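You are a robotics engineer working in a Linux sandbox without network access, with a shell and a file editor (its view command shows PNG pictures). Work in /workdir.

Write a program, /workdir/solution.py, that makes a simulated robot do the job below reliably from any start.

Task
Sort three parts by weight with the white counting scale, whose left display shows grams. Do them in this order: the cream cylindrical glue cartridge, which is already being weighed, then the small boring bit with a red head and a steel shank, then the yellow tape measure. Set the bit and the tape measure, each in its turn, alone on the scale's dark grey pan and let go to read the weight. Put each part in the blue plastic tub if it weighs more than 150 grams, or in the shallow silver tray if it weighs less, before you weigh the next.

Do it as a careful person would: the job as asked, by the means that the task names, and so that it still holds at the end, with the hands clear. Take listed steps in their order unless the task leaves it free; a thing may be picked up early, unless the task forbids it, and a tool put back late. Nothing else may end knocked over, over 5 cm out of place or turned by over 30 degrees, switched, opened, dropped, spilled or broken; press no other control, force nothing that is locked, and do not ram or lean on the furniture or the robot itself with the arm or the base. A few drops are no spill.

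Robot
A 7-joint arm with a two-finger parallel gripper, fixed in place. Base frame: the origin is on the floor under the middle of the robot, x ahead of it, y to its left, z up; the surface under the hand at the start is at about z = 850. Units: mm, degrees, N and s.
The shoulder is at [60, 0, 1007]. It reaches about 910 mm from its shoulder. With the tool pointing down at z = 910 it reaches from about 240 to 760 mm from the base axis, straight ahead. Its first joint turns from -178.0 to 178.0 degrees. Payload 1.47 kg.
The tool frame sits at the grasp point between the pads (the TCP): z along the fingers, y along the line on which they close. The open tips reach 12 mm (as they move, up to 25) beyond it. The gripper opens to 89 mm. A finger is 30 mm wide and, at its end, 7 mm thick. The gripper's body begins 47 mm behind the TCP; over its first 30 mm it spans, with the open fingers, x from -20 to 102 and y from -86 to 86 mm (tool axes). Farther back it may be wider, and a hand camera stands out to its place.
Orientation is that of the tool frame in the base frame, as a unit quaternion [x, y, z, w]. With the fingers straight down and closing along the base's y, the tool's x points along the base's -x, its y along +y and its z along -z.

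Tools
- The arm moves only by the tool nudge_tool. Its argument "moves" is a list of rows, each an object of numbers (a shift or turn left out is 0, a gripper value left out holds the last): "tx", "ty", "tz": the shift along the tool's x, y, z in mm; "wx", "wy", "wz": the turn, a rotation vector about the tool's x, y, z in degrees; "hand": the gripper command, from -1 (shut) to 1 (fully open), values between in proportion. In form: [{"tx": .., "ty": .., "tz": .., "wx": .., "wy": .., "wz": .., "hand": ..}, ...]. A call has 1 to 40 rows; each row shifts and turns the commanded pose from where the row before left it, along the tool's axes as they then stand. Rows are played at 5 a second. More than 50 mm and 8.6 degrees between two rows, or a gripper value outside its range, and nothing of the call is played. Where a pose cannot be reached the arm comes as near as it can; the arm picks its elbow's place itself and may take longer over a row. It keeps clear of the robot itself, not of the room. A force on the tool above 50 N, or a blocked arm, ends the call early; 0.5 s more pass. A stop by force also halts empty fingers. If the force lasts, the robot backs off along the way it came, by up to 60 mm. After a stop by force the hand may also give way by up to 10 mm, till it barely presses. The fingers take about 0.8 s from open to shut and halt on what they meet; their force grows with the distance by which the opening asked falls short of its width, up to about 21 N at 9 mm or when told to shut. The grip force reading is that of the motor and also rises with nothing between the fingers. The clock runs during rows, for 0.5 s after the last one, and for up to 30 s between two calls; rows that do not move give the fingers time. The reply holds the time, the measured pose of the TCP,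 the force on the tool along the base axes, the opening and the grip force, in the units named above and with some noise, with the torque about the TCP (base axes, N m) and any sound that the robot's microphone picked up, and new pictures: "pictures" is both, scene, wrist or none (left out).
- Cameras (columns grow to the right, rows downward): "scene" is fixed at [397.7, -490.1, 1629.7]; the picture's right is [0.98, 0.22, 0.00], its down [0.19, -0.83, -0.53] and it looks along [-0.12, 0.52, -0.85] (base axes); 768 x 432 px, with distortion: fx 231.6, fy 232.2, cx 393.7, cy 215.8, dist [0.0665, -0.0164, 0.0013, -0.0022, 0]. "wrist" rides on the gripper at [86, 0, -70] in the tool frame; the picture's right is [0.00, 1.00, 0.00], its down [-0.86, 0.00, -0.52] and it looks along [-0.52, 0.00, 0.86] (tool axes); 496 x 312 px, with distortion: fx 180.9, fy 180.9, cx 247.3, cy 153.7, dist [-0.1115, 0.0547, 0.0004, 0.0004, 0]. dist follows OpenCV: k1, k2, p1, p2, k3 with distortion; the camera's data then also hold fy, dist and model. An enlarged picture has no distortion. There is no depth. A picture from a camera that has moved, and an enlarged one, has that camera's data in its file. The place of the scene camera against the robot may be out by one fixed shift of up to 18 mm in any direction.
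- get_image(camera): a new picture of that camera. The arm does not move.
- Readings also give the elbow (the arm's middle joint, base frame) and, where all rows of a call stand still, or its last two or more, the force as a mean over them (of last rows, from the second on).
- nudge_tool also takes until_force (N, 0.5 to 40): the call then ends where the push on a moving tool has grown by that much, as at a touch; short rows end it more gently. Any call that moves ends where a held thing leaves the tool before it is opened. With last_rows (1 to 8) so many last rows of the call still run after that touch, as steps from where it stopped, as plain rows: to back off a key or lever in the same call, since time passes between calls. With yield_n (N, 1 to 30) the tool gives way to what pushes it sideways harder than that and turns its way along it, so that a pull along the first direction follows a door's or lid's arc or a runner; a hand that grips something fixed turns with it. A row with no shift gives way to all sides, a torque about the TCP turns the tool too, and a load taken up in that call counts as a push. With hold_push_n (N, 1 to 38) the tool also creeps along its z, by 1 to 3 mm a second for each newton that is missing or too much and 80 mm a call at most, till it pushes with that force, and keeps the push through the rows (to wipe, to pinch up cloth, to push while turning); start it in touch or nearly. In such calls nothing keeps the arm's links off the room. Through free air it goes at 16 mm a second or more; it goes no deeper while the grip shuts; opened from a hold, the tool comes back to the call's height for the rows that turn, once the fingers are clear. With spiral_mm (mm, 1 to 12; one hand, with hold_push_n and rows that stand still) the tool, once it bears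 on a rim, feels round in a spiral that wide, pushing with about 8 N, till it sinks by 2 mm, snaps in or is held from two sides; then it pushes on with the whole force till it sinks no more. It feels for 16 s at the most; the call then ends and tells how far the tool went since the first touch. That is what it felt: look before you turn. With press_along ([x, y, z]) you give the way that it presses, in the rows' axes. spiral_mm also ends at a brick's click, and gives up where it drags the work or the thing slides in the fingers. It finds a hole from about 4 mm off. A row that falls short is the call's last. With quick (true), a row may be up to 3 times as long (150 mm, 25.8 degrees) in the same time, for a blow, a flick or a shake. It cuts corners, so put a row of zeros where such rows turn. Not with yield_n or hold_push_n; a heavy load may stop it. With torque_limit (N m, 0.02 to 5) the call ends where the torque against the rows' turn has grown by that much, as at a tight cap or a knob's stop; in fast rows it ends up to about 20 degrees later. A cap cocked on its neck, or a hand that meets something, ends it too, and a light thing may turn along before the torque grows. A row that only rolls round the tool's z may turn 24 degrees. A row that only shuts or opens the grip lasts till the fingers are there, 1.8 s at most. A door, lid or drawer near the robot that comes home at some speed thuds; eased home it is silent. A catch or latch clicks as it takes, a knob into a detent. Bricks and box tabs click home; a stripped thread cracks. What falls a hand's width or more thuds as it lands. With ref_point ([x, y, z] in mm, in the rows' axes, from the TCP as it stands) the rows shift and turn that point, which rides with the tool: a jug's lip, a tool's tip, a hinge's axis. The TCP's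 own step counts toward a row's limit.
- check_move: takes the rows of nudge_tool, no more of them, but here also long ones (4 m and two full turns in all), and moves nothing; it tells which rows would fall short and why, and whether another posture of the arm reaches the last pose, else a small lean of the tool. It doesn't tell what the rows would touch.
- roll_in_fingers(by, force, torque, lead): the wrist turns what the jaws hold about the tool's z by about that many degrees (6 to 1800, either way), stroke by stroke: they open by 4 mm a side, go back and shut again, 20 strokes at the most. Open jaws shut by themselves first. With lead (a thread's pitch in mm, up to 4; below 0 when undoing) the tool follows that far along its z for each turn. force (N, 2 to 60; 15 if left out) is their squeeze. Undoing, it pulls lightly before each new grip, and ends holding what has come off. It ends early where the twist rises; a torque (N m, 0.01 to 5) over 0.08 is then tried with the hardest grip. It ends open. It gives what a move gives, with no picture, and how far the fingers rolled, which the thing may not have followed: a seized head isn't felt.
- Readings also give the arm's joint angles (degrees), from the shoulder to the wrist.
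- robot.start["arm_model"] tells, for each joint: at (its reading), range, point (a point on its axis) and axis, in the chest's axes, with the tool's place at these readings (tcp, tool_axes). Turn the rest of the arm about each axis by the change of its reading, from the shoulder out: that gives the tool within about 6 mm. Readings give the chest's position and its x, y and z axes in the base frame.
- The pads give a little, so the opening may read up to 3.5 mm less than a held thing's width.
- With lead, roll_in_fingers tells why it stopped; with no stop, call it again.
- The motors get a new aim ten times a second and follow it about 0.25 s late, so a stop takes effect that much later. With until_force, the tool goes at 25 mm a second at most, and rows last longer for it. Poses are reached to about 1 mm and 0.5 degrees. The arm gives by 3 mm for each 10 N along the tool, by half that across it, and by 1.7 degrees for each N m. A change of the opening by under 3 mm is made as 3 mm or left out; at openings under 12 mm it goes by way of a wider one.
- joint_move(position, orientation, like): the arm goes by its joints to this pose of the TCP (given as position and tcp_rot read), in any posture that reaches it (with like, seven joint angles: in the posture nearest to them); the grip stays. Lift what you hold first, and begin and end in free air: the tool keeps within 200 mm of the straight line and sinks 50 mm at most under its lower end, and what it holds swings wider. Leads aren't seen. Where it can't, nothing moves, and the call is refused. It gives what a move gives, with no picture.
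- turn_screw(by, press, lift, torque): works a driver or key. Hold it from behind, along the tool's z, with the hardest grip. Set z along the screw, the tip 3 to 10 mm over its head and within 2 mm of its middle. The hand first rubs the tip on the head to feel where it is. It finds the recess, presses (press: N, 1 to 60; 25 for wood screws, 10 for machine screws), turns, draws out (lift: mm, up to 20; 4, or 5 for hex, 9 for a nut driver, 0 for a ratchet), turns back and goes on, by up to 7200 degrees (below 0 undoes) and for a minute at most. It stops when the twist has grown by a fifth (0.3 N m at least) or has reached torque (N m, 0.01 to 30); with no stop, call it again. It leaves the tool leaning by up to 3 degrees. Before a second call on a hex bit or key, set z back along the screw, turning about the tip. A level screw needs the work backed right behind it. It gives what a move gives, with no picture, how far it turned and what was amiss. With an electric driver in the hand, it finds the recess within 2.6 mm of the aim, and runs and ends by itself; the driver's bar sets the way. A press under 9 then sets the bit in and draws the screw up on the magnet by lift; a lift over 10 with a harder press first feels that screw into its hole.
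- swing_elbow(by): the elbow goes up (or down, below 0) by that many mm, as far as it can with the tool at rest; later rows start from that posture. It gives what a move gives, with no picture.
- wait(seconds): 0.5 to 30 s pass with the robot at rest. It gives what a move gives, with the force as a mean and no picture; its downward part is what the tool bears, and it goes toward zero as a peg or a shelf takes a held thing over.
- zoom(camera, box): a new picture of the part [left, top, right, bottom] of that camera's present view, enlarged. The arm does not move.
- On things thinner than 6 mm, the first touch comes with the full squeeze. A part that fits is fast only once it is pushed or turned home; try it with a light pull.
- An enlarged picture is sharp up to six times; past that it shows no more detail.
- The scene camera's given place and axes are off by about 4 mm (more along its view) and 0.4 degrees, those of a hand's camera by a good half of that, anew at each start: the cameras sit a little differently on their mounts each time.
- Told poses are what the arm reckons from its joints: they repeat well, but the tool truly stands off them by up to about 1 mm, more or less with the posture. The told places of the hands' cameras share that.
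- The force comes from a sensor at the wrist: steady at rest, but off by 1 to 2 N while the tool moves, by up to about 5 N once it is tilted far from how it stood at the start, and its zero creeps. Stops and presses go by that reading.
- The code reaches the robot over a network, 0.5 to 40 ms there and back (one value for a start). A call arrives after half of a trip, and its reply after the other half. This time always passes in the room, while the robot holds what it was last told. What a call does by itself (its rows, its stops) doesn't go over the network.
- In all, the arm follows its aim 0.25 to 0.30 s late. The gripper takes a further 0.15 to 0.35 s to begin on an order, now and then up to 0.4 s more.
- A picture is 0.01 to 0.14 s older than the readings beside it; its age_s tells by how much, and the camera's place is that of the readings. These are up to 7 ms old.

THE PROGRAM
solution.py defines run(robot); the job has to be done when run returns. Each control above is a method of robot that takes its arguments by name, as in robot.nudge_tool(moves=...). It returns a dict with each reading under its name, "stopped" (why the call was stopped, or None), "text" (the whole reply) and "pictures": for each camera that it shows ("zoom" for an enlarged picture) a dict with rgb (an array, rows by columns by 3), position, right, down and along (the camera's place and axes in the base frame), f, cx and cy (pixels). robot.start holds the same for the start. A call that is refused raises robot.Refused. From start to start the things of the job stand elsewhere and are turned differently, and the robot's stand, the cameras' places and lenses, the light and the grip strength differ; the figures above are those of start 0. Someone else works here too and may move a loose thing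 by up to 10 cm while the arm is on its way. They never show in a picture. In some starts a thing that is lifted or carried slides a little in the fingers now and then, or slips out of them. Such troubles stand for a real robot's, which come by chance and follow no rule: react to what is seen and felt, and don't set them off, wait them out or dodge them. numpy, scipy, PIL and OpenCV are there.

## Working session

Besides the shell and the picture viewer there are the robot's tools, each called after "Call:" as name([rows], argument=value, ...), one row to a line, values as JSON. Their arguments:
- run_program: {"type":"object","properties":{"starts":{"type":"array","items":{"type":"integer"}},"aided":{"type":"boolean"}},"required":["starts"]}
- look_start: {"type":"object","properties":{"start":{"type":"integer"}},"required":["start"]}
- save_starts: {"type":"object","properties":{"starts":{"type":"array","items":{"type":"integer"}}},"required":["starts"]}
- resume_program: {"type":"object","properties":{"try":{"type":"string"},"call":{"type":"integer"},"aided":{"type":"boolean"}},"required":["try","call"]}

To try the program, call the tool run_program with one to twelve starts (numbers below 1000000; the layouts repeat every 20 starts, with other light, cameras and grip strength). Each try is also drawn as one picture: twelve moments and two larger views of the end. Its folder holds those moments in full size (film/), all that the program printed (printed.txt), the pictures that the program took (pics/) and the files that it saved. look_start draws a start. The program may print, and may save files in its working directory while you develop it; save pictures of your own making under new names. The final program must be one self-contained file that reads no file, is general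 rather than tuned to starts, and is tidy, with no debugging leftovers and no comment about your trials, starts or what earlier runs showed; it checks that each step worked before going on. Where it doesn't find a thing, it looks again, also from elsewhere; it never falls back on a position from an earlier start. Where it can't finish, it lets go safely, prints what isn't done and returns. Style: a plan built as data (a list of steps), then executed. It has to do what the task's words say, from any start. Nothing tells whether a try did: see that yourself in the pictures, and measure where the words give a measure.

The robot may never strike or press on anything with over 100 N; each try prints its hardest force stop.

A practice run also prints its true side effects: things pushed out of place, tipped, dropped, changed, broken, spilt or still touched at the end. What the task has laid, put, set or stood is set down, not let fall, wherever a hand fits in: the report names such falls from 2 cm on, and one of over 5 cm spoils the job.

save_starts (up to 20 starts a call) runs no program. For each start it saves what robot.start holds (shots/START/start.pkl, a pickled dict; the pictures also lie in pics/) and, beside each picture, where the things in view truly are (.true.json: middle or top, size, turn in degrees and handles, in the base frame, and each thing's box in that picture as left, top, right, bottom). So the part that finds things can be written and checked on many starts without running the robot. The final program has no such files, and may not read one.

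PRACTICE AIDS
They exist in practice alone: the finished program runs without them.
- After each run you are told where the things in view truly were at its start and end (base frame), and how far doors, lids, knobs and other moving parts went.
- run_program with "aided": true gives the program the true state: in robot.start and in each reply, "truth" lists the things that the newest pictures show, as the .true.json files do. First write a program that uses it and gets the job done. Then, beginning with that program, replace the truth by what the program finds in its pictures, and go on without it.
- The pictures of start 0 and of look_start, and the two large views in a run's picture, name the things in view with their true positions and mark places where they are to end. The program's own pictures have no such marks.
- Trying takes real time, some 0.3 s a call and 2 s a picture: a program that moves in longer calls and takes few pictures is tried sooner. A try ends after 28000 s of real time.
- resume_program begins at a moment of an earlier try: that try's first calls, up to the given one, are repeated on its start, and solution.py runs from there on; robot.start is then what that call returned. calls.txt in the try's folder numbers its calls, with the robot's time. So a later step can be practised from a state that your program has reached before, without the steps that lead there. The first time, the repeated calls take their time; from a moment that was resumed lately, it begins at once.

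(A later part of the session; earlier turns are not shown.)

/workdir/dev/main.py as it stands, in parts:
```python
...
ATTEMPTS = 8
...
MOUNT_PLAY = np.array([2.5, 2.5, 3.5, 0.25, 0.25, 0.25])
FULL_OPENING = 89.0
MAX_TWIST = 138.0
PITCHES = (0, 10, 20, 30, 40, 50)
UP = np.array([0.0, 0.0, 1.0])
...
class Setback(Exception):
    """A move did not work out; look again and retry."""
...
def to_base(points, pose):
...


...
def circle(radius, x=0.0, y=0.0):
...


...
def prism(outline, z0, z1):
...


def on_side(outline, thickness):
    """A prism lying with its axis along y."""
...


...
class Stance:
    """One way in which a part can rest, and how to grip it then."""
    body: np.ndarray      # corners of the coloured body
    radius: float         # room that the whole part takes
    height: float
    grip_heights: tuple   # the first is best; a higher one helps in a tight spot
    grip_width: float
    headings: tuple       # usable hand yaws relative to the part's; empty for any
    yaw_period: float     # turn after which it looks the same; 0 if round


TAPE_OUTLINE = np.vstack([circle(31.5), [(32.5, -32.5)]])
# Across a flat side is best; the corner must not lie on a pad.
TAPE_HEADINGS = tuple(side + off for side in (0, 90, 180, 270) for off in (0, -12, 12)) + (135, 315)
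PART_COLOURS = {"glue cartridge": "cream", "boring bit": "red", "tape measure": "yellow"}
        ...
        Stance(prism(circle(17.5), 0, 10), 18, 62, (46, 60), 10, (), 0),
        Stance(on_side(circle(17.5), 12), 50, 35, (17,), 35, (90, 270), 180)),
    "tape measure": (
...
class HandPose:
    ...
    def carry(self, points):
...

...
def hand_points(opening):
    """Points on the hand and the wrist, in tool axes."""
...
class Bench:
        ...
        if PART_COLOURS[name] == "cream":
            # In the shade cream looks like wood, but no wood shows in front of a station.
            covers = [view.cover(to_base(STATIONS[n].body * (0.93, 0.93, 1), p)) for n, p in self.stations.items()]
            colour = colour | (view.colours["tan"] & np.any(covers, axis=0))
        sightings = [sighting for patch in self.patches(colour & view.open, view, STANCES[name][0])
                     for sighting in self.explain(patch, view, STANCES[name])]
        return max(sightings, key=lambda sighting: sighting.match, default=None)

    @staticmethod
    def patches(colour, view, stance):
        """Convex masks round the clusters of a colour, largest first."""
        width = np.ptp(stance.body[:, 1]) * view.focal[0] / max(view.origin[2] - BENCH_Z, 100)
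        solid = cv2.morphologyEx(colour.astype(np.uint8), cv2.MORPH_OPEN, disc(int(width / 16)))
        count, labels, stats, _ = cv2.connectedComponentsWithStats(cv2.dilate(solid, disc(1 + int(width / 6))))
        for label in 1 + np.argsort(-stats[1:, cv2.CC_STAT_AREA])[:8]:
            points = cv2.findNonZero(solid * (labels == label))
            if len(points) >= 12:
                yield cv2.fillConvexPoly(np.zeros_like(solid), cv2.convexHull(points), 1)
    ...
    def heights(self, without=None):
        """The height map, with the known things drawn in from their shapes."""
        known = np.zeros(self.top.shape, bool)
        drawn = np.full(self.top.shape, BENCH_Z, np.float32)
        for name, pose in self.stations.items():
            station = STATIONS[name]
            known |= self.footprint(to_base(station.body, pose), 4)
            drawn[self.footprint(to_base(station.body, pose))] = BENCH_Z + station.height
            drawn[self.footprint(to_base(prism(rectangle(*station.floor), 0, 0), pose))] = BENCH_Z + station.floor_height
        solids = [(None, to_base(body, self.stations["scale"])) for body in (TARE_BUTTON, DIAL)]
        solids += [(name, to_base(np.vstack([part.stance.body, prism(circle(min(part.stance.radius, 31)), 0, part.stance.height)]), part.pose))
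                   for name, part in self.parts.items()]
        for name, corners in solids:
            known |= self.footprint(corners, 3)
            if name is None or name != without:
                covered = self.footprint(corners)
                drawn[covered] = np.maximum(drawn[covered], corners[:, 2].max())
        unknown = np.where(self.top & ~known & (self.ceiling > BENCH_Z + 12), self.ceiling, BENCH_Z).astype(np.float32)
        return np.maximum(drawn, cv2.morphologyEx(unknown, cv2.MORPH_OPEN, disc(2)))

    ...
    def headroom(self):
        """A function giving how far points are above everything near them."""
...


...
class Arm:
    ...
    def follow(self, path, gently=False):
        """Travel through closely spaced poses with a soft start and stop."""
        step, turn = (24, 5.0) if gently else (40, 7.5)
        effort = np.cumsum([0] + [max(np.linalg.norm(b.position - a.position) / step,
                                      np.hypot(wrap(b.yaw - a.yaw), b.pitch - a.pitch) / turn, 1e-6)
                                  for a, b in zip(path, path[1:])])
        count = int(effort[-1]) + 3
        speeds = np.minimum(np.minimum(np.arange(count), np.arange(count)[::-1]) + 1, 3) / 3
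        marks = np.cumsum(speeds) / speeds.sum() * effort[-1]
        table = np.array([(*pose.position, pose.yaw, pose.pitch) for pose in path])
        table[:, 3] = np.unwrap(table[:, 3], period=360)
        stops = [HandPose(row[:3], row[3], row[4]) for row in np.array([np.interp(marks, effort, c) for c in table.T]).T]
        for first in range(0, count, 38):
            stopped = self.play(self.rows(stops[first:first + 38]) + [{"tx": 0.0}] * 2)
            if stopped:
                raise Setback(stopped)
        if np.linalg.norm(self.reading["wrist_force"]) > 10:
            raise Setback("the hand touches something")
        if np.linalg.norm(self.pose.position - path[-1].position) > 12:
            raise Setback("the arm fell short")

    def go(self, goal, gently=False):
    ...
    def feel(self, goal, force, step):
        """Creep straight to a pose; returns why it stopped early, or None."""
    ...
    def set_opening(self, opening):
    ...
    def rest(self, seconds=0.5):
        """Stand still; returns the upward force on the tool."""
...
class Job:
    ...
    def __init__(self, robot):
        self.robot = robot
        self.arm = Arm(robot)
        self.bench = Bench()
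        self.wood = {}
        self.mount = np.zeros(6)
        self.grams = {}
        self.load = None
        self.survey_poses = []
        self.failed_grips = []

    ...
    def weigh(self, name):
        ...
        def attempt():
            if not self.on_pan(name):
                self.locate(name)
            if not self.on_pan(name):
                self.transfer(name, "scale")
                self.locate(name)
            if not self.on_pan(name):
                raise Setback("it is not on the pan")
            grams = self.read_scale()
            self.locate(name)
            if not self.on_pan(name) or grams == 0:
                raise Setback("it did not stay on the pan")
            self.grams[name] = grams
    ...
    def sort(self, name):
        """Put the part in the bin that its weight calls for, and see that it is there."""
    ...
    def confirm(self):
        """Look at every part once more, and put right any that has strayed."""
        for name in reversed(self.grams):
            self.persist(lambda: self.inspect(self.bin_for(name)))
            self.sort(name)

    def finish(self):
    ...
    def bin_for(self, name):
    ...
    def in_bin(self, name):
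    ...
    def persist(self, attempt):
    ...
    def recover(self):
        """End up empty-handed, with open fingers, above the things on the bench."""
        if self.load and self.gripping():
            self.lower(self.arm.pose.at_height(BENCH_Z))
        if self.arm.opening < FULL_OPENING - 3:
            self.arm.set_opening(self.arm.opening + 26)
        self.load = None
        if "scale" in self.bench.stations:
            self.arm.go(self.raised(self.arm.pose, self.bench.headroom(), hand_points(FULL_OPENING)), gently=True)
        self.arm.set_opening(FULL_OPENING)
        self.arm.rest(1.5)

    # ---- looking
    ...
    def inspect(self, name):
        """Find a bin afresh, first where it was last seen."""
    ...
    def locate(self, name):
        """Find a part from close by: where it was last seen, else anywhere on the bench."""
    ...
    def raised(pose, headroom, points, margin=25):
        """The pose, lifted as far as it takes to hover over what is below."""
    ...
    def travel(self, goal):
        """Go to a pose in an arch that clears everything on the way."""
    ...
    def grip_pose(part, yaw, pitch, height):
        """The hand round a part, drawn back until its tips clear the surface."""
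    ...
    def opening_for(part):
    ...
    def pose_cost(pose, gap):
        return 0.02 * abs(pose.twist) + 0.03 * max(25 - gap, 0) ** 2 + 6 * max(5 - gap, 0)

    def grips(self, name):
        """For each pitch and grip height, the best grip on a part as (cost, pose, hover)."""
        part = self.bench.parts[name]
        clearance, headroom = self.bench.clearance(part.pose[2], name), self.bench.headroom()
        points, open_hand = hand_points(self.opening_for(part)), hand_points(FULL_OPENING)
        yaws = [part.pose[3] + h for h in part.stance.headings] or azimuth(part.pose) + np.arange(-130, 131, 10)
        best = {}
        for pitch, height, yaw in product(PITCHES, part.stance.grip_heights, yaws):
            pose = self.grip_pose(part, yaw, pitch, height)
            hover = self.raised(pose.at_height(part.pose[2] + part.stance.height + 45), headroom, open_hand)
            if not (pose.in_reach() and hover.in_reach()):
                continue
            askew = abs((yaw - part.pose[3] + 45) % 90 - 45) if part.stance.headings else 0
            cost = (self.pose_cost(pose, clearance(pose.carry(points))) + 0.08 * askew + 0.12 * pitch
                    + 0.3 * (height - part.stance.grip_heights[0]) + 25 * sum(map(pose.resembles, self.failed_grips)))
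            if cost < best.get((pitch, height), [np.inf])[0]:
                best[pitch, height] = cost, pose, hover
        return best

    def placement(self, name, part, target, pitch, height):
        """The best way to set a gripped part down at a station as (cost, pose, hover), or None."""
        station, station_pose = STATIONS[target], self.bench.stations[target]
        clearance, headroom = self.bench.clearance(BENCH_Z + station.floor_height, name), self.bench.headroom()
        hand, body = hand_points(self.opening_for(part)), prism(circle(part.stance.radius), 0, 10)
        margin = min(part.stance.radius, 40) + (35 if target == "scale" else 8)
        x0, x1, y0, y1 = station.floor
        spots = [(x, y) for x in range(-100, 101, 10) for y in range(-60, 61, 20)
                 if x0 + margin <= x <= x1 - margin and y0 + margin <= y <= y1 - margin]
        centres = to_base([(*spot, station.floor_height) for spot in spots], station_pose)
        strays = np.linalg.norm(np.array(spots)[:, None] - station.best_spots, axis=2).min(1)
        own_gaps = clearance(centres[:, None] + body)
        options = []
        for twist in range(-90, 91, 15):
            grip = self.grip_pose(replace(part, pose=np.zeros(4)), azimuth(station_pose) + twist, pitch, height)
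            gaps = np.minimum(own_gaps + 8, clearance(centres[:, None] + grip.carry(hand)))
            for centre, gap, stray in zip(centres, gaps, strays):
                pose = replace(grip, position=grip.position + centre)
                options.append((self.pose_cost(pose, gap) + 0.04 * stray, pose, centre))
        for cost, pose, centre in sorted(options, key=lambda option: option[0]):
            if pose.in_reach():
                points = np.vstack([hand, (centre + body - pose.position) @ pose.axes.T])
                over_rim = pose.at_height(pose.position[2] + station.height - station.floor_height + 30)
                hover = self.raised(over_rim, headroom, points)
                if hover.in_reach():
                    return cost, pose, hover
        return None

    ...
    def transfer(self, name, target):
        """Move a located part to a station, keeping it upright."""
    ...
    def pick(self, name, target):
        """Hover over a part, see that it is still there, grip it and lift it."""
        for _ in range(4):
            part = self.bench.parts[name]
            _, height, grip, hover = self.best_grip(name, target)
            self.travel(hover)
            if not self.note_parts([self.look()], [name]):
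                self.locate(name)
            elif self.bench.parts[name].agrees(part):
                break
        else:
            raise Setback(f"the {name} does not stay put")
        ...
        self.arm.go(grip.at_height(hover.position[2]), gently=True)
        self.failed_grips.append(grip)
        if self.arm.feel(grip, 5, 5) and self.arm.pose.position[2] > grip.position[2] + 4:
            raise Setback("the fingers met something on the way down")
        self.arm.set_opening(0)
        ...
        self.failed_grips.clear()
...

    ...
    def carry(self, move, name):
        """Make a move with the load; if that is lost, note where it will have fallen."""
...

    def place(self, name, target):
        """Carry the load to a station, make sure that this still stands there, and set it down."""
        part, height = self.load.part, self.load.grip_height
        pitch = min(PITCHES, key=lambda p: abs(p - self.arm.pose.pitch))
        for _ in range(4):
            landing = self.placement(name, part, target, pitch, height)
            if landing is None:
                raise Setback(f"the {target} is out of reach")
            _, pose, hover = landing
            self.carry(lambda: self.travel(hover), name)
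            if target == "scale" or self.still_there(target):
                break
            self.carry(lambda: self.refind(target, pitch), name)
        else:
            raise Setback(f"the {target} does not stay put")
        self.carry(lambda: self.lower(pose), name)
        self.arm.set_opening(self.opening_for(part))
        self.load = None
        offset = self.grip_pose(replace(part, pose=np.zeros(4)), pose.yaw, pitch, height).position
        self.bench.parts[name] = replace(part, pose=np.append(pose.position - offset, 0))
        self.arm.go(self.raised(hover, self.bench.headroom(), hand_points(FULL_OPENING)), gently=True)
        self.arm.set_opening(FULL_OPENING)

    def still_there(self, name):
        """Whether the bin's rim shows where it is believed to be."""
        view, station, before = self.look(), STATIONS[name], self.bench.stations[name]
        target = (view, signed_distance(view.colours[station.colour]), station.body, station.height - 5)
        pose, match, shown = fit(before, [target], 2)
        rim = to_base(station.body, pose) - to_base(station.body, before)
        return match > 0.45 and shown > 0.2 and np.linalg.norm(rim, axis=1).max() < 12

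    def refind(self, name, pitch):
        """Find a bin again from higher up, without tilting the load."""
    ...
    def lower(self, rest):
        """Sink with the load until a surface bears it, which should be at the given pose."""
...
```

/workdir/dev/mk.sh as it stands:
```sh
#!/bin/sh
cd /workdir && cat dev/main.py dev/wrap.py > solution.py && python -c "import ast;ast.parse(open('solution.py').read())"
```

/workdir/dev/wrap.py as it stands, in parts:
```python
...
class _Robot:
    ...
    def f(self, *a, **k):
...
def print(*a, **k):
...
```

View /workdir/runs/010_start13/film.png

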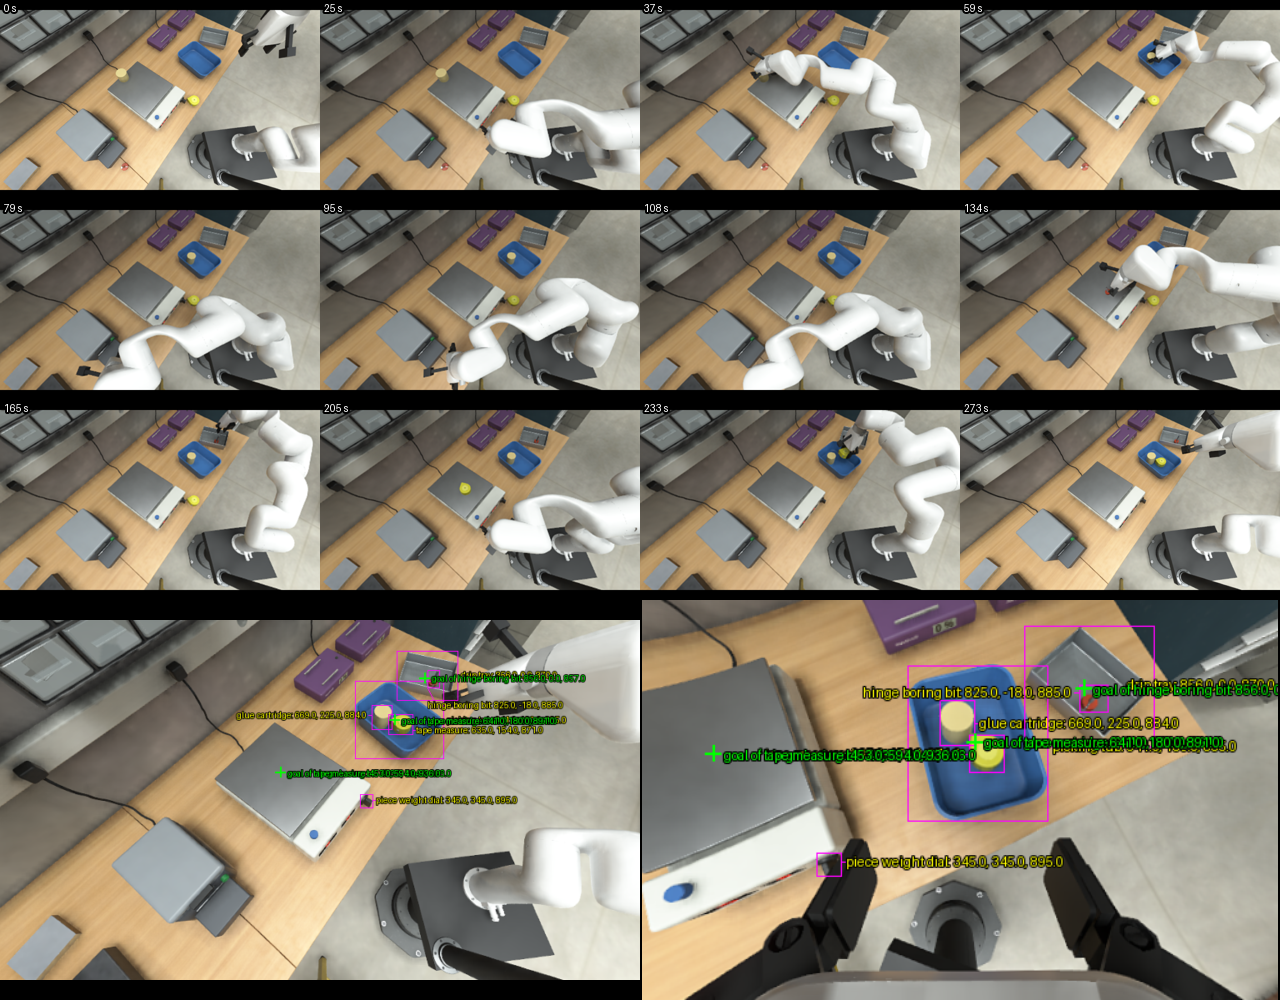

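```bash
cd /workdir/dev; python - <<'E'
s=open('main.py').read()
def rep(a,b,n=1):
    global s
    assert s.count(a)>=1,a
    s=s.replace(a,b)
rep('''            self.locate(name)
            if not self.in_bin(name):
                self.transfer(name, self.bin_for(name))
                self.locate(name)
''','''            self.locate(name)
            if not self.in_bin(name):
                self.transfer(name, self.bin_for(name))
            self.inspect(self.bin_for(name))
            self.locate(name)
''')
rep('''        for name in reversed(self.grams):
            self.persist(lambda: self.inspect(self.bin_for(name)))
            self.sort(name)
''','''        for name in reversed(self.grams):
            self.sort(name)
''')
rep('''        hand, body = hand_points(self.opening_for(part)), prism(circle(part.stance.radius), 0, 10)
''','''        hand, body = hand_points(part.stance.grip_width + RELEASE), prism(circle(part.stance.radius), 0, 10)
''')
rep('''                options.append((self.pose_cost(pose, gap) + 0.04 * stray, pose, centre))
''','''                options.append((self.pose_cost(pose, gap) + 0.1 * stray, pose, centre))
''')
rep('''        return 0.02 * abs(pose.twist) + 0.03 * max(25 - gap, 0) ** 2 + 6 * max(5 - gap, 0)
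''','''        cramp = 0.03 * max(25 - gap, 0) ** 2 + 6 * max(5 - gap, 0)
        return cramp + 0.02 * abs(pose.twist) + 25 * sum(map(pose.resembles, self.blocked))
''')
rep('''    @staticmethod
    def pose_cost(pose, gap):''','''    def pose_cost(self, pose, gap):''')
rep(''' + 25 * sum(map(pose.resembles, self.failed_grips)))''',')')
rep('''        self.failed_grips.append(grip)
        if self.arm.feel(grip, 5, 5) and self.arm.pose.position[2] > grip.position[2] + 4:
''','''        self.blocked.append(grip)
        if self.arm.feel(grip, 5, 5) and self.arm.pose.position[2] > grip.position[2] + 4:
''')
rep('failed_grips','blocked')
a=s.index('    def place(self, name, target):');b=s.index('    def still_there')
s=s[:a]+'''    def place(self, name, target):
        """Carry the load to a station, make sure that this still stands there, and set it down."""
        part, height = self.load.part, self.load.grip_height
        pitch = min(PITCHES, key=lambda p: abs(p - self.arm.pose.pitch))
        shortfalls = [0.0]
        for _ in range(ATTEMPTS):
            landing = self.placement(name, part, target, pitch, height)
            if landing is None:
                raise Setback(f"the {target} is out of reach")
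            _, pose, hover = landing
            self.carry(lambda: self.travel(hover), name)
            if target != "scale" and not self.still_there(target):
                self.carry(lambda: self.refind(target, pitch), name)
                continue
            self.carry(lambda: self.lower(pose), name)
            # An early touch is an obstacle, unless it recurs elsewhere: then the part has slid down.
            shortfall = self.arm.pose.position[2] - pose.position[2]
            if shortfall < 10 or (shortfall < 35 and abs(shortfall - shortfalls[-1]) < 4):
                break
            shortfalls.append(shortfall)
            self.blocked.append(pose)
            self.carry(lambda: self.arm.go(hover, gently=True), name)
        else:
            raise Setback(f"the {name} cannot be set down")
        self.arm.set_opening(self.load.width + RELEASE)
        self.load = None
        self.blocked.clear()
        offset = self.grip_pose(replace(part, pose=np.zeros(4)), pose.yaw, pitch, height).position
        self.bench.parts[name] = replace(part, pose=np.append(pose.position - offset, 0))
        self.withdraw()

'''+s[b:]
rep('''        if self.arm.opening < FULL_OPENING - 3:
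            self.arm.set_opening(self.arm.opening + 26)
        self.load = None
        if "scale" in self.bench.stations:
            self.arm.go(self.raised(self.arm.pose, self.bench.headroom(), hand_points(FULL_OPENING)), gently=True)
        self.arm.set_opening(FULL_OPENING)
        self.arm.rest(1.5)
''','''        self.arm.set_opening(self.arm.opening + RELEASE)
        self.load = None
        self.withdraw()
        self.arm.rest(1.5)

    def withdraw(self):
        """Rise straight up until there is room to open the fingers fully."""
        if "scale" in self.bench.stations:
            self.arm.go(self.raised(self.arm.pose, self.bench.headroom(), hand_points(FULL_OPENING)), gently=True)
        self.arm.set_opening(FULL_OPENING)
''')
rep('FULL_OPENING = 89.0\n','FULL_OPENING = 89.0\nRELEASE = 18.0\n')
rep('> 10:\n            raise Setback("the hand touches','> 12:\n            raise Setback("the hand touches')
rep('''        solids += [(name, to_base(np.vstack([part.stance.body, prism(circle(min(part.stance.radius, 31)), 0, part.stance.height)]), part.pose))
                   for name, part in self.parts.items()]
''','''        solids += [(name, to_base(part.stance.bounds, part.pose)) for name, part in self.parts.items()]
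''')
rep('''    yaw_period: float     # turn after which it looks the same; 0 if round
''','''    yaw_period: float     # turn after which it looks the same; 0 if round

    @property
    def bounds(self):
        return np.vstack([self.body, prism(circle(min(self.radius, 31)), 0, self.height)])
''')
rep('Stance(on_side(circle(17.5), 12), 50, 35, (17,)','Stance(on_side(circle(17.5), 12), 50, 55, (17,)')
open('main.py','w').write(s)
E
./mk.sh
cat > summ.py <<'E'
import sys,glob,re,pickle,numpy as np
for tag in sys.argv[1:]:
  for d in sorted(glob.glob(f'/workdir/runs/{tag}*'),key=lambda d:(d.split('_start')[0],int(d.split('_start')[1]))):
    L=open(d+'/log.txt').read()
    g=[];last=None
    for m in re.finditer(r'^< best_grip (c\S+) (h\d+) (p\d+) (tw\S+)|^< placement (c\S+) (p\d+) (tw\S+)|^> (lower|look_round|search|refind)|^> (place) ',L,re.M):
        if m.group(1):lg='G'+' '.join(m.group(1,2,3,4))
        elif m.group(5):lp='P'+' '.join(m.group(5,7))
        elif m.group(9):g.append(lg)
        elif m.group(8)=='lower':g.append(lp+' |')
        else:g.append(m.group(8).upper())
    F=max(np.linalg.norm([float(x) for x in f.split()]) for f in re.findall(r'F=\[(.*?)\]',L))
    ms=[float(x) for x in re.findall(r' m(\d\.\d\d)',L)]
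    print(d.split('/')[-1],f'Fmax{F:.0f} minmatch{min(ms):.2f} nf{L.count("note_parts False")}',' '.join(g).replace('.0 ',' '))
E
python summ.py 010
```

```text
010_start0 Fmax2 minmatch0.73 nf0 Gc0 h38 p0 tw0 Pc1.6 tw-29 | LOOK_ROUND Gc30.5 h60 p30 tw30 Pc0 tw0 | Gc0 h46 p0 tw0 Pc0 tw0 | Gc0.3 h18 p0 tw15 Pc0 tw0 | Gc0 h18 p0 tw1 Pc11.2 tw-17 |
010_start1 Fmax2 minmatch0.85 nf0 Gc0 h38 p0 tw0 Pc1.2 tw2 | Gc0 h46 p0 tw0 Pc0 tw0 | Gc0 h46 p0 tw0 Pc0 tw-1 | Gc0.8 h18 p0 tw-38 Pc0 tw0 | Gc0.1 h18 p0 tw5 Pc34.9 tw-50 |
010_start13 Fmax3 minmatch0.88 nf0 Gc9 h48 p50 tw0 Pc24.1 tw57 | Gc0 h46 p0 tw0 Pc0.8 tw-0 | Gc2.4 h46 p20 tw0 Pc0.8 tw1 | Gc3.3 h18 p10 tw59 Pc0 tw0 | Gc1.4 h18 p10 tw11 Pc10 tw93 |
```

Call:
run_program(starts=[2,3,4,5,6,7,8,9,10], aided=true)

```text
start 2: the program ran to its end; ended at 357 s after 191 calls; force stops 0; side effects: none; picture: runs/011_start2/film.png
truly, at the start (base frame, mm): glue cartridge middle [622.0, 12.0, 966.0], turned 63.0 degrees; picking tub middle [628.0, -222.0, 885.0], turned -164.0 degrees; hinge boring bit middle [407.0, 106.0, 881.0], turned 121.0 degrees; drip tray middle [622.0, -503.0, 870.0], turned 54.0 degrees; tape measure middle [397.0, -243.0, 867.0], turned -148.0 degrees; piece weight dial middle [438.0, 0.0, 895.0], turned to -0.0 degrees (shut -60.0, open 60.0); tare button middle [490.0, 190.0, 944.0], slid to -0.0 (shut 0.0, open 4.0); counting scale middle [650.0, 100.0, 894.0], turned -90.0 degrees; scale pan middle [690.0, 100.0, 930.0], slid to 0.2 (shut -2.0, open 8.0)
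truly, at the end (base frame, mm): glue cartridge middle [665.0, -211.0, 884.0], turned 37.0 degrees; picking tub middle [628.0, -222.0, 885.0], turned -164.0 degrees; hinge boring bit middle [622.0, -503.0, 885.0], turned 66.0 degrees; scale pan top [690.0, 100.0, 936.0], turned -90.0 degrees; drip tray middle [622.0, -503.0, 870.0], turned 54.0 degrees; tape measure middle [580.0, -236.0, 871.0], turned 157.0 degrees; piece weight dial middle [438.0, 0.0, 895.0], turned to -0.0 degrees (shut -60.0, open 60.0); tare button middle [490.0, 190.0, 944.0], slid to -0.0 (shut 0.0, open 4.0); scale pan middle [690.0, 100.0, 930.0], slid to -0.0 (shut -2.0, open 8.0); counting scale middle [650.0, 100.0, 894.0], turned -90.0 degrees
truly, parts that move: piece weight dial turns from -60 (shut) to 60 (open) degrees: -0 at the start, -0 to -0 on the way, -0 at the end; tare button slides from 0 (shut) to 4 (open) mm: -0 at the start, -0 to -0 on the way, -0 at the end; scale pan slides from -2 (shut) to 8 (open) mm: 0.2 at the start, -0 to 0.2 on the way, -0 at the end; print button slides from 0 (shut) to 4 (open) mm: -0 at the start, -0 to -0 on the way, -0 at the end; repair wax stick drawer slides from 0 (shut) to 440 (open) mm: 0 at the start, 0 to 0 on the way, 0 at the end; third bottom right small parts cabinet drawer slides from 0 (shut) to 125 (open) mm: 0 at the start, 0 to 0 on the way, 0 at the end; third bottom third small parts cabinet drawer slides from 0 (shut) to 125 (open) mm: 0 at the start, 0 to 0 on the way, 0 at the end; printer lid turns from 0 (shut) to 95 (open) degrees: -0 at the start, -0 to -0 on the way, -0 at the end
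glue cartridge: 198 g, for the tub
trying again: stopped in row 6: the held thing left the tool; the commanded pose is now the measured one
trying again: stopped in row 7: the held thing left the tool; the commanded pose is now the measured one
boring bit: 90 g, for the tray
trying again: stopped in row 7: the held thing left the tool; the commanded pose is now the measured one
tape measure: 200 g, for the tub

start 3: the program ran to its end; ended at 312 s after 165 calls; force stops 0; side effects: none; picture: runs/011_start3/film.png
truly, at the start (base frame, mm): glue cartridge middle [692.0, 232.0, 966.0], turned -167.0 degrees; picking tub middle [720.0, -130.0, 885.0], turned -180.0 degrees; hinge boring bit middle [469.0, 433.0, 881.0], turned -89.0 degrees; scale pan top [740.0, 150.0, 936.0], turned -90.0 degrees; drip tray middle [607.0, -365.0, 870.0], turned -152.0 degrees; tape measure middle [435.0, -50.0, 867.0], turned 85.0 degrees; tare button middle [540.0, 240.0, 944.0], slid to -0.0 (shut 0.0, open 4.0); piece weight dial middle [488.0, 50.0, 895.0], turned to -0.0 degrees (shut -60.0, open 60.0)
truly, at the end (base frame, mm): glue cartridge middle [761.0, -130.0, 884.0], turned 128.0 degrees; picking tub middle [720.0, -130.0, 885.0], turned -180.0 degrees; hinge boring bit middle [608.0, -366.0, 885.0], turned -178.0 degrees; scale pan top [740.0, 150.0, 936.0], turned -90.0 degrees; drip tray middle [607.0, -365.0, 870.0], turned -152.0 degrees; tape measure middle [671.0, -128.0, 871.0], turned 122.0 degrees; piece weight dial middle [488.0, 50.0, 895.0], turned to -0.0 degrees (shut -60.0, open 60.0)
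truly, parts that move: tare button slides from 0 (shut) to 4 (open) mm: -0 at the start, -0 to -0 on the way, -0 at the end; piece weight dial turns from -60 (shut) to 60 (open) degrees: -0 at the start, -0 to -0 on the way, -0 at the end; scale pan slides from -2 (shut) to 8 (open) mm: 0.2 at the start, -0 to 0.2 on the way, -0 at the end; print button slides from 0 (shut) to 4 (open) mm: -0 at the start, -0 to -0 on the way, -0 at the end; printer lid turns from 0 (shut) to 95 (open) degrees: -0 at the start, -0 to -0 on the way, -0 at the end; third bottom right small parts cabinet drawer slides from 0 (shut) to 125 (open) mm: 0 at the start, 0 to 0 on the way, 0 at the end; third bottom third small parts cabinet drawer slides from 0 (shut) to 125 (open) mm: 0 at the start, 0 to 0 on the way, 0 at the end; third bottom second small parts cabinet drawer slides from 0 (shut) to 125 (open) mm: 0 at the start, 0 to 0 on the way, 0 at the end
glue cartridge: 197 g, for the tub
boring bit: 90 g, for the tray
trying again: stopped in row 7: the held thing left the tool; the commanded pose is now the measured one
tape measure: 200 g, for the tub

start 4: the program ran to its end; ended at 204 s after 113 calls; force stops 0; side effects: none; picture: runs/011_start4/film.png
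truly, at the start (base frame, mm): glue cartridge middle [660.0, 63.0, 966.0], turned -50.0 degrees; picking tub middle [670.0, -230.0, 885.0], turned -180.0 degrees; hinge boring bit middle [459.0, 223.0, 881.0], turned 100.0 degrees; scale pan top [690.0, 50.0, 936.0], turned -90.0 degrees; drip tray middle [437.0, -649.0, 870.0], turned -129.0 degrees; tape measure middle [382.0, -308.0, 867.0], turned 118.0 degrees; piece weight dial middle [438.0, -50.0, 895.0], turned to -0.0 degrees (shut -60.0, open 60.0); tare button middle [490.0, 140.0, 944.0], slid to -0.0 (shut 0.0, open 4.0)
truly, at the end (base frame, mm): glue cartridge middle [623.0, -228.0, 884.0], turned -92.0 degrees; picking tub middle [670.0, -230.0, 885.0], turned -180.0 degrees; hinge boring bit middle [648.0, 52.0, 967.0], turned 16.0 degrees; scale pan top [690.0, 50.0, 936.0], turned -90.0 degrees; drip tray middle [437.0, -649.0, 870.0], turned -129.0 degrees; tape measure middle [382.0, -308.0, 867.0], turned 118.0 degrees; tare button middle [490.0, 140.0, 944.0], slid to -0.0 (shut 0.0, open 4.0); piece weight dial middle [438.0, -50.0, 895.0], turned to -0.0 degrees (shut -60.0, open 60.0); scale pan middle [690.0, 50.0, 930.0], slid to 0.1 (shut -2.0, open 8.0); counting scale middle [650.0, 50.0, 894.0], turned -90.0 degrees
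truly, parts that move: piece weight dial turns from -60 (shut) to 60 (open) degrees: -0 at the start, -0 to -0 on the way, -0 at the end; tare button slides from 0 (shut) to 4 (open) mm: -0 at the start, -0 to -0 on the way, -0 at the end; scale pan slides from -2 (shut) to 8 (open) mm: 0.2 at the start, -0 to 0.2 on the way, 0.1 at the end; print button slides from 0 (shut) to 4 (open) mm: -0 at the start, -0 to -0 on the way, -0 at the end; printer lid turns from 0 (shut) to 95 (open) degrees: -0 at the start, -0 to -0 on the way, -0 at the end; repair wax stick drawer slides from 0 (shut) to 440 (open) mm: 0 at the start, 0 to 0 on the way, 0 at the end; third bottom right small parts cabinet drawer slides from 0 (shut) to 125 (open) mm: 0 at the start, 0 to 0 on the way, 0 at the end
glue cartridge: 197 g, for the tub
boring bit: 90 g, for the tray
trying again: the boring bit is out of reach
trying again: the boring bit is out of reach
trying again: the boring bit is out of reach
trying again: the boring bit is out of reach
trying again: the boring bit is out of reach
trying again: the boring bit is out of reach
trying again: the boring bit is out of reach
trying again: the boring bit is out of reach
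stopped: too many failed attempts
not done: sort boring bit, weigh tape measure, sort tape measure, confirm

start 5: the program ran to its end; ended at 219 s after 153 calls; force stops 0; side effects: none; picture: runs/011_start5/film.png
truly, at the start (base frame, mm): glue cartridge middle [543.0, 112.0, 966.0], turned -134.0 degrees; picking tub middle [620.0, -130.0, 885.0], turned -180.0 degrees; hinge boring bit middle [429.0, 454.0, 881.0], turned -177.0 degrees; scale pan top [640.0, 150.0, 936.0], turned -90.0 degrees; drip tray middle [526.0, -430.0, 870.0], turned 50.0 degrees; tape measure middle [337.0, -1.0, 867.0], turned -58.0 degrees; tare button middle [440.0, 240.0, 944.0], slid to -0.0 (shut 0.0, open 4.0); piece weight dial middle [388.0, 50.0, 895.0], turned to -0.0 degrees (shut -60.0, open 60.0); print button middle [554.0, 465.0, 931.0], slid to -0.0 (shut 0.0, open 4.0); scale pan middle [640.0, 150.0, 930.0], slid to 0.2 (shut -2.0, open 8.0); counting scale middle [600.0, 150.0, 894.0], turned -90.0 degrees
truly, at the end (base frame, mm): glue cartridge middle [573.0, -129.0, 884.0], turned -175.0 degrees; picking tub middle [620.0, -130.0, 885.0], turned -180.0 degrees; hinge boring bit middle [528.0, -431.0, 885.0], turned 107.0 degrees; scale pan top [640.0, 150.0, 936.0], turned -90.0 degrees; drip tray middle [526.0, -430.0, 870.0], turned 50.0 degrees; tape measure middle [337.0, -1.0, 867.0], turned -58.0 degrees
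truly, parts that move: tare button slides from 0 (shut) to 4 (open) mm: -0 at the start, -0 to -0 on the way, -0 at the end; piece weight dial turns from -60 (shut) to 60 (open) degrees: -0 at the start, -0 to -0 on the way, -0 at the end; print button slides from 0 (shut) to 4 (open) mm: -0 at the start, -0 to -0 on the way, -0 at the end; scale pan slides from -2 (shut) to 8 (open) mm: 0.2 at the start, -0 to 0.2 on the way, -0 at the end; printer lid turns from 0 (shut) to 95 (open) degrees: -0 at the start, -0 to -0 on the way, -0 at the end; third bottom right small parts cabinet drawer slides from 0 (shut) to 125 (open) mm: 0 at the start, 0 to 0 on the way, 0 at the end; third bottom third small parts cabinet drawer slides from 0 (shut) to 125 (open) mm: 0 at the start, 0 to 0 on the way, 0 at the end
glue cartridge: 197 g, for the tub
boring bit: 90 g, for the tray
trying again: the tape measure is not to be seen
trying again: the tape measure is not to be seen
trying again: the tape measure is not to be seen
trying again: the tape measure is not to be seen
trying again: the tape measure is not to be seen
trying again: the tape measure is not to be seen
trying again: the tape measure is not to be seen
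trying again: the tape measure is not to be seen
stopped: too many failed attempts
not done: weigh tape measure, sort tape measure, confirm

start 6: the program ran to its end; ended at 81 s after 56 calls; force stops 0; side effects: none; picture: runs/011_start6/film.png
truly, at the start (base frame, mm): glue cartridge middle [741.0, 191.0, 966.0], turned -136.0 degrees; picking tub middle [674.0, -165.0, 885.0], turned 12.0 degrees; hinge boring bit middle [492.0, 523.0, 881.0], turned -44.0 degrees; scale pan top [740.0, 150.0, 936.0], turned -90.0 degrees; drip tray middle [570.0, -503.0, 870.0], turned 171.0 degrees; tape measure middle [464.0, -320.0, 867.0], turned 27.0 degrees; tare button middle [540.0, 240.0, 944.0], slid to -0.0 (shut 0.0, open 4.0); piece weight dial middle [488.0, 50.0, 895.0], turned to -0.0 degrees (shut -60.0, open 60.0)
truly, at the end (base frame, mm): glue cartridge middle [741.0, 191.0, 966.0], turned -136.0 degrees; picking tub middle [674.0, -165.0, 885.0], turned 12.0 degrees; hinge boring bit middle [492.0, 523.0, 881.0], turned -44.0 degrees; scale pan top [740.0, 150.0, 936.0], turned -90.0 degrees; drip tray middle [570.0, -503.0, 870.0], turned 171.0 degrees; tape measure middle [464.0, -320.0, 867.0], turned 27.0 degrees; tare button middle [540.0, 240.0, 944.0], slid to -0.0 (shut 0.0, open 4.0); piece weight dial middle [488.0, 50.0, 895.0], turned to -0.0 degrees (shut -60.0, open 60.0); counting scale middle [700.0, 150.0, 894.0], turned -90.0 degrees; scale pan middle [740.0, 150.0, 930.0], slid to 0.2 (shut -2.0, open 8.0); print button middle [654.0, 465.0, 931.0], slid to -0.0 (shut 0.0, open 4.0)
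truly, parts that move: tare button slides from 0 (shut) to 4 (open) mm: -0 at the start, -0 to -0 on the way, -0 at the end; piece weight dial turns from -60 (shut) to 60 (open) degrees: -0 at the start, -0 to -0 on the way, -0 at the end; scale pan slides from -2 (shut) to 8 (open) mm: 0.2 at the start, 0.2 to 0.2 on the way, 0.2 at the end; print button slides from 0 (shut) to 4 (open) mm: -0 at the start, -0 to -0 on the way, -0 at the end
trying again: the arm fell short
trying again: the arm fell short
trying again: the arm fell short
trying again: the arm fell short
trying again: the arm fell short
trying again: the arm fell short
trying again: the arm fell short
trying again: the arm fell short
stopped: too many failed attempts
not done: weigh glue cartridge, sort glue cartridge, weigh boring bit, sort boring bit, weigh tape measure, sort tape measure, confirm

start 7: the program ran to its end; ended at 433 s after 247 calls; force stops 0; side effects: none; picture: runs/011_start7/film.png
truly, at the start (base frame, mm): glue cartridge middle [719.0, 187.0, 966.0], turned 71.0 degrees; picking tub middle [670.0, -180.0, 885.0], turned -180.0 degrees; hinge boring bit middle [414.0, 109.0, 881.0], turned -2.0 degrees; scale pan top [690.0, 100.0, 936.0], turned -90.0 degrees; drip tray middle [595.0, -451.0, 870.0], turned 85.0 degrees; tape measure middle [491.0, -113.0, 867.0], turned 0.0 degrees; tare button middle [490.0, 190.0, 944.0], slid to -0.0 (shut 0.0, open 4.0); piece weight dial middle [438.0, 0.0, 895.0], turned to -0.0 degrees (shut -60.0, open 60.0)
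truly, at the end (base frame, mm): glue cartridge middle [710.0, -177.0, 884.0], turned 10.0 degrees; picking tub middle [670.0, -180.0, 885.0], turned -180.0 degrees; hinge boring bit middle [416.0, 175.0, 881.0], turned -2.0 degrees; scale pan top [690.0, 100.0, 936.0], turned -90.0 degrees; drip tray middle [595.0, -451.0, 870.0], turned 85.0 degrees; tape measure middle [491.0, -113.0, 867.0], turned 0.0 degrees; tare button middle [490.0, 190.0, 944.0], slid to -0.0 (shut 0.0, open 4.0); piece weight dial middle [438.0, 0.0, 895.0], turned to -0.0 degrees (shut -60.0, open 60.0); print button middle [604.0, 415.0, 931.0], slid to -0.0 (shut 0.0, open 4.0); scale pan middle [690.0, 100.0, 930.0], slid to -0.0 (shut -2.0, open 8.0); counting scale middle [650.0, 100.0, 894.0], turned -90.0 degrees
truly, parts that move: tare button slides from 0 (shut) to 4 (open) mm: -0 at the start, -0 to -0 on the way, -0 at the end; piece weight dial turns from -60 (shut) to 60 (open) degrees: -0 at the start, -0 to -0 on the way, -0 at the end; scale pan slides from -2 (shut) to 8 (open) mm: 0.2 at the start, -0 to 0.2 on the way, -0 at the end; print button slides from 0 (shut) to 4 (open) mm: -0 at the start, -0 to -0 on the way, -0 at the end; printer lid turns from 0 (shut) to 95 (open) degrees: -0 at the start, -0 to -0 on the way, -0 at the end; third bottom second small parts cabinet drawer slides from 0 (shut) to 125 (open) mm: 0 at the start, 0 to 0 on the way, 0 at the end; repair wax stick drawer slides from 0 (shut) to 440 (open) mm: 0 at the start, 0 to 0 on the way, 0 at the end; third bottom right small parts cabinet drawer slides from 0 (shut) to 125 (open) mm: 0 at the start, 0 to 0 on the way, 0 at the end
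glue cartridge: 197 g, for the tub
trying again: the boring bit does not stay put
trying again: the boring bit does not stay put
trying again: the boring bit does not stay put
trying again: the boring bit does not stay put
trying again: the boring bit does not stay put
trying again: the boring bit does not stay put
trying again: the boring bit does not stay put
trying again: the boring bit does not stay put
stopped: too many failed attempts
not done: weigh boring bit, sort boring bit, weigh tape measure, sort tape measure, confirm

start 8: the program ran to its end; ended at 285 s after 151 calls; force stops 0; side effects: none; picture: runs/011_start8/film.png
truly, at the start (base frame, mm): glue cartridge middle [786.0, 86.0, 966.0], turned 30.0 degrees; picking tub middle [670.0, -180.0, 885.0], turned 180.0 degrees; hinge boring bit middle [390.0, 424.0, 881.0], turned -119.0 degrees; scale pan top [690.0, 100.0, 936.0], turned -90.0 degrees; drip tray middle [598.0, -411.0, 870.0], turned -69.0 degrees; tape measure middle [471.0, -122.0, 867.0], turned -33.0 degrees; tare button middle [490.0, 190.0, 944.0], slid to -0.0 (shut 0.0, open 4.0); piece weight dial middle [438.0, 0.0, 895.0], turned to -0.0 degrees (shut -60.0, open 60.0); print button middle [604.0, 415.0, 931.0], slid to -0.0 (shut 0.0, open 4.0); counting scale middle [650.0, 100.0, 894.0], turned -90.0 degrees; scale pan middle [690.0, 100.0, 930.0], slid to 0.2 (shut -2.0, open 8.0)
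truly, at the end (base frame, mm): glue cartridge middle [703.0, -182.0, 884.0], turned -38.0 degrees; picking tub middle [670.0, -180.0, 885.0], turned -180.0 degrees; hinge boring bit middle [591.0, -386.0, 885.0], turned 138.0 degrees; scale pan top [690.0, 100.0, 936.0], turned -90.0 degrees; drip tray middle [598.0, -411.0, 870.0], turned -69.0 degrees; tape measure middle [625.0, -181.0, 871.0], turned -31.0 degrees; piece weight dial middle [438.0, 0.0, 895.0], turned to -0.0 degrees (shut -60.0, open 60.0); tare button middle [490.0, 190.0, 944.0], slid to -0.0 (shut 0.0, open 4.0); scale pan middle [690.0, 100.0, 930.0], slid to -0.0 (shut -2.0, open 8.0); counting scale middle [650.0, 100.0, 894.0], turned -90.0 degrees
truly, parts that move: tare button slides from 0 (shut) to 4 (open) mm: -0 at the start, -0 to -0 on the way, -0 at the end; piece weight dial turns from -60 (shut) to 60 (open) degrees: -0 at the start, -0 to -0 on the way, -0 at the end; print button slides from 0 (shut) to 4 (open) mm: -0 at the start, -0 to -0 on the way, -0 at the end; scale pan slides from -2 (shut) to 8 (open) mm: 0.2 at the start, -0 to 0.3 on the way, -0 at the end; third bottom third small parts cabinet drawer slides from 0 (shut) to 125 (open) mm: 0 at the start, 0 to 0 on the way, 0 at the end; third bottom right small parts cabinet drawer slides from 0 (shut) to 125 (open) mm: 0 at the start, 0 to 0 on the way, 0 at the end; third bottom second small parts cabinet drawer slides from 0 (shut) to 125 (open) mm: 0 at the start, 0 to 0 on the way, 0 at the end; third bottom left small parts cabinet drawer slides from 0 (shut) to 125 (open) mm: 0 at the start, 0 to 0 on the way, 0 at the end
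glue cartridge: 197 g, for the tub
boring bit: 90 g, for the tray
tape measure: 200 g, for the tub

start 9: the program ran to its end; ended at 628 s after 395 calls; force stops 0; side effects: drip tray was pushed out of place; kit tub was pushed out of place; picture: runs/011_start9/film.png
truly, at the start (base frame, mm): glue cartridge middle [736.0, 19.0, 966.0], turned -152.0 degrees; picking tub middle [720.0, -180.0, 885.0], turned -180.0 degrees; hinge boring bit middle [410.0, 123.0, 881.0], turned -20.0 degrees; scale pan top [740.0, 100.0, 936.0], turned -90.0 degrees; drip tray middle [733.0, -473.0, 870.0], turned -5.0 degrees; tape measure middle [411.0, -53.0, 867.0], turned 14.0 degrees; tare button middle [540.0, 190.0, 944.0], slid to -0.0 (shut 0.0, open 4.0); piece weight dial middle [488.0, 0.0, 895.0], turned to -0.0 degrees (shut -60.0, open 60.0)
truly, at the end (base frame, mm): glue cartridge middle [662.0, -372.0, 884.0], turned 178.0 degrees; picking tub middle [712.0, -378.0, 885.0], turned 177.0 degrees; hinge boring bit middle [664.0, -515.0, 885.0], turned -76.0 degrees; scale pan top [740.0, 100.0, 936.0], turned -90.0 degrees; drip tray middle [731.0, -567.0, 870.0], turned -3.0 degrees; tape measure middle [684.0, -366.0, 931.0], turned 162.0 degrees; piece weight dial middle [488.0, 0.0, 895.0], turned to -0.0 degrees (shut -60.0, open 60.0)
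truly, parts that move: tare button slides from 0 (shut) to 4 (open) mm: -0 at the start, -0 to -0 on the way, -0 at the end; piece weight dial turns from -60 (shut) to 60 (open) degrees: -0 at the start, -0 to -0 on the way, -0 at the end; scale pan slides from -2 (shut) to 8 (open) mm: 0.2 at the start, -0 to 0.2 on the way, -0 at the end; print button slides from 0 (shut) to 4 (open) mm: -0 at the start, -0 to -0 on the way, -0 at the end; third bottom right small parts cabinet drawer slides from 0 (shut) to 125 (open) mm: 0 at the start, 0 to 0 on the way, 0 at the end; third bottom third small parts cabinet drawer slides from 0 (shut) to 125 (open) mm: 0 at the start, 0 to 0 on the way, 0 at the end; repair wax stick drawer slides from 0 (shut) to 440 (open) mm: 0 at the start, 0 to 0 on the way, 0 at the end; printer lid turns from 0 (shut) to 95 (open) degrees: -0 at the start, -0 to -0 on the way, -0 at the end
glue cartridge: 197 g, for the tub
trying again: stopped in row 6: the held thing left the tool; the commanded pose is now the measured one
boring bit: 90 g, for the tray
trying again: the boring bit cannot be set down
tape measure: 200 g, for the tub
trying again: stopped in row 15: the held thing left the tool; the commanded pose is now the measured one
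trying again: it is not in its bin
trying again: the tape measure cannot be set down
trying again: the tape measure is not to be seen
trying again: the tape measure is not to be seen
trying again: the tape measure is not to be seen
trying again: the tape measure is not to be seen
trying again: the tape measure is not to be seen
stopped: too many failed attempts
not done: sort tape measure, confirm

start 10: the program ran to its end; ended at 291 s after 153 calls; force stops 0; side effects: none; picture: runs/011_start10/film.png
truly, at the start (base frame, mm): glue cartridge middle [640.0, 167.0, 966.0], turned -18.0 degrees; picking tub middle [720.0, -130.0, 885.0], turned 180.0 degrees; hinge boring bit middle [477.0, 325.0, 881.0], turned -69.0 degrees; scale pan top [740.0, 150.0, 936.0], turned -90.0 degrees; drip tray middle [519.0, -527.0, 870.0], turned 41.0 degrees; tape measure middle [415.0, -236.0, 867.0], turned -107.0 degrees; piece weight dial middle [488.0, 50.0, 895.0], turned to -0.0 degrees (shut -60.0, open 60.0); tare button middle [540.0, 240.0, 944.0], slid to -0.0 (shut 0.0, open 4.0)
truly, at the end (base frame, mm): glue cartridge middle [669.0, -129.0, 884.0], turned -60.0 degrees; picking tub middle [720.0, -130.0, 885.0], turned 180.0 degrees; hinge boring bit middle [520.0, -527.0, 885.0], turned 131.0 degrees; scale pan top [740.0, 150.0, 936.0], turned -90.0 degrees; drip tray middle [519.0, -527.0, 870.0], turned 42.0 degrees; tape measure middle [771.0, -109.0, 871.0], turned -44.0 degrees; piece weight dial middle [488.0, 50.0, 895.0], turned to -0.0 degrees (shut -60.0, open 60.0); tare button middle [540.0, 240.0, 944.0], slid to -0.0 (shut 0.0, open 4.0); scale pan middle [740.0, 150.0, 930.0], slid to -0.0 (shut -2.0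, open 8.0); counting scale middle [700.0, 150.0, 894.0], turned -90.0 degrees
truly, parts that move: piece weight dial turns from -60 (shut) to 60 (open) degrees: -0 at the start, -0 to -0 on the way, -0 at the end; tare button slides from 0 (shut) to 4 (open) mm: -0 at the start, -0 to -0 on the way, -0 at the end; scale pan slides from -2 (shut) to 8 (open) mm: 0.2 at the start, -0 to 0.2 on the way, -0 at the end; print button slides from 0 (shut) to 4 (open) mm: -0 at the start, -0 to -0 on the way, -0 at the end; printer lid turns from 0 (shut) to 95 (open) degrees: -0 at the start, -0 to -0 on the way, -0 at the end
glue cartridge: 197 g, for the tub
boring bit: 90 g, for the tray
tape measure: 200 g, for the tub
```

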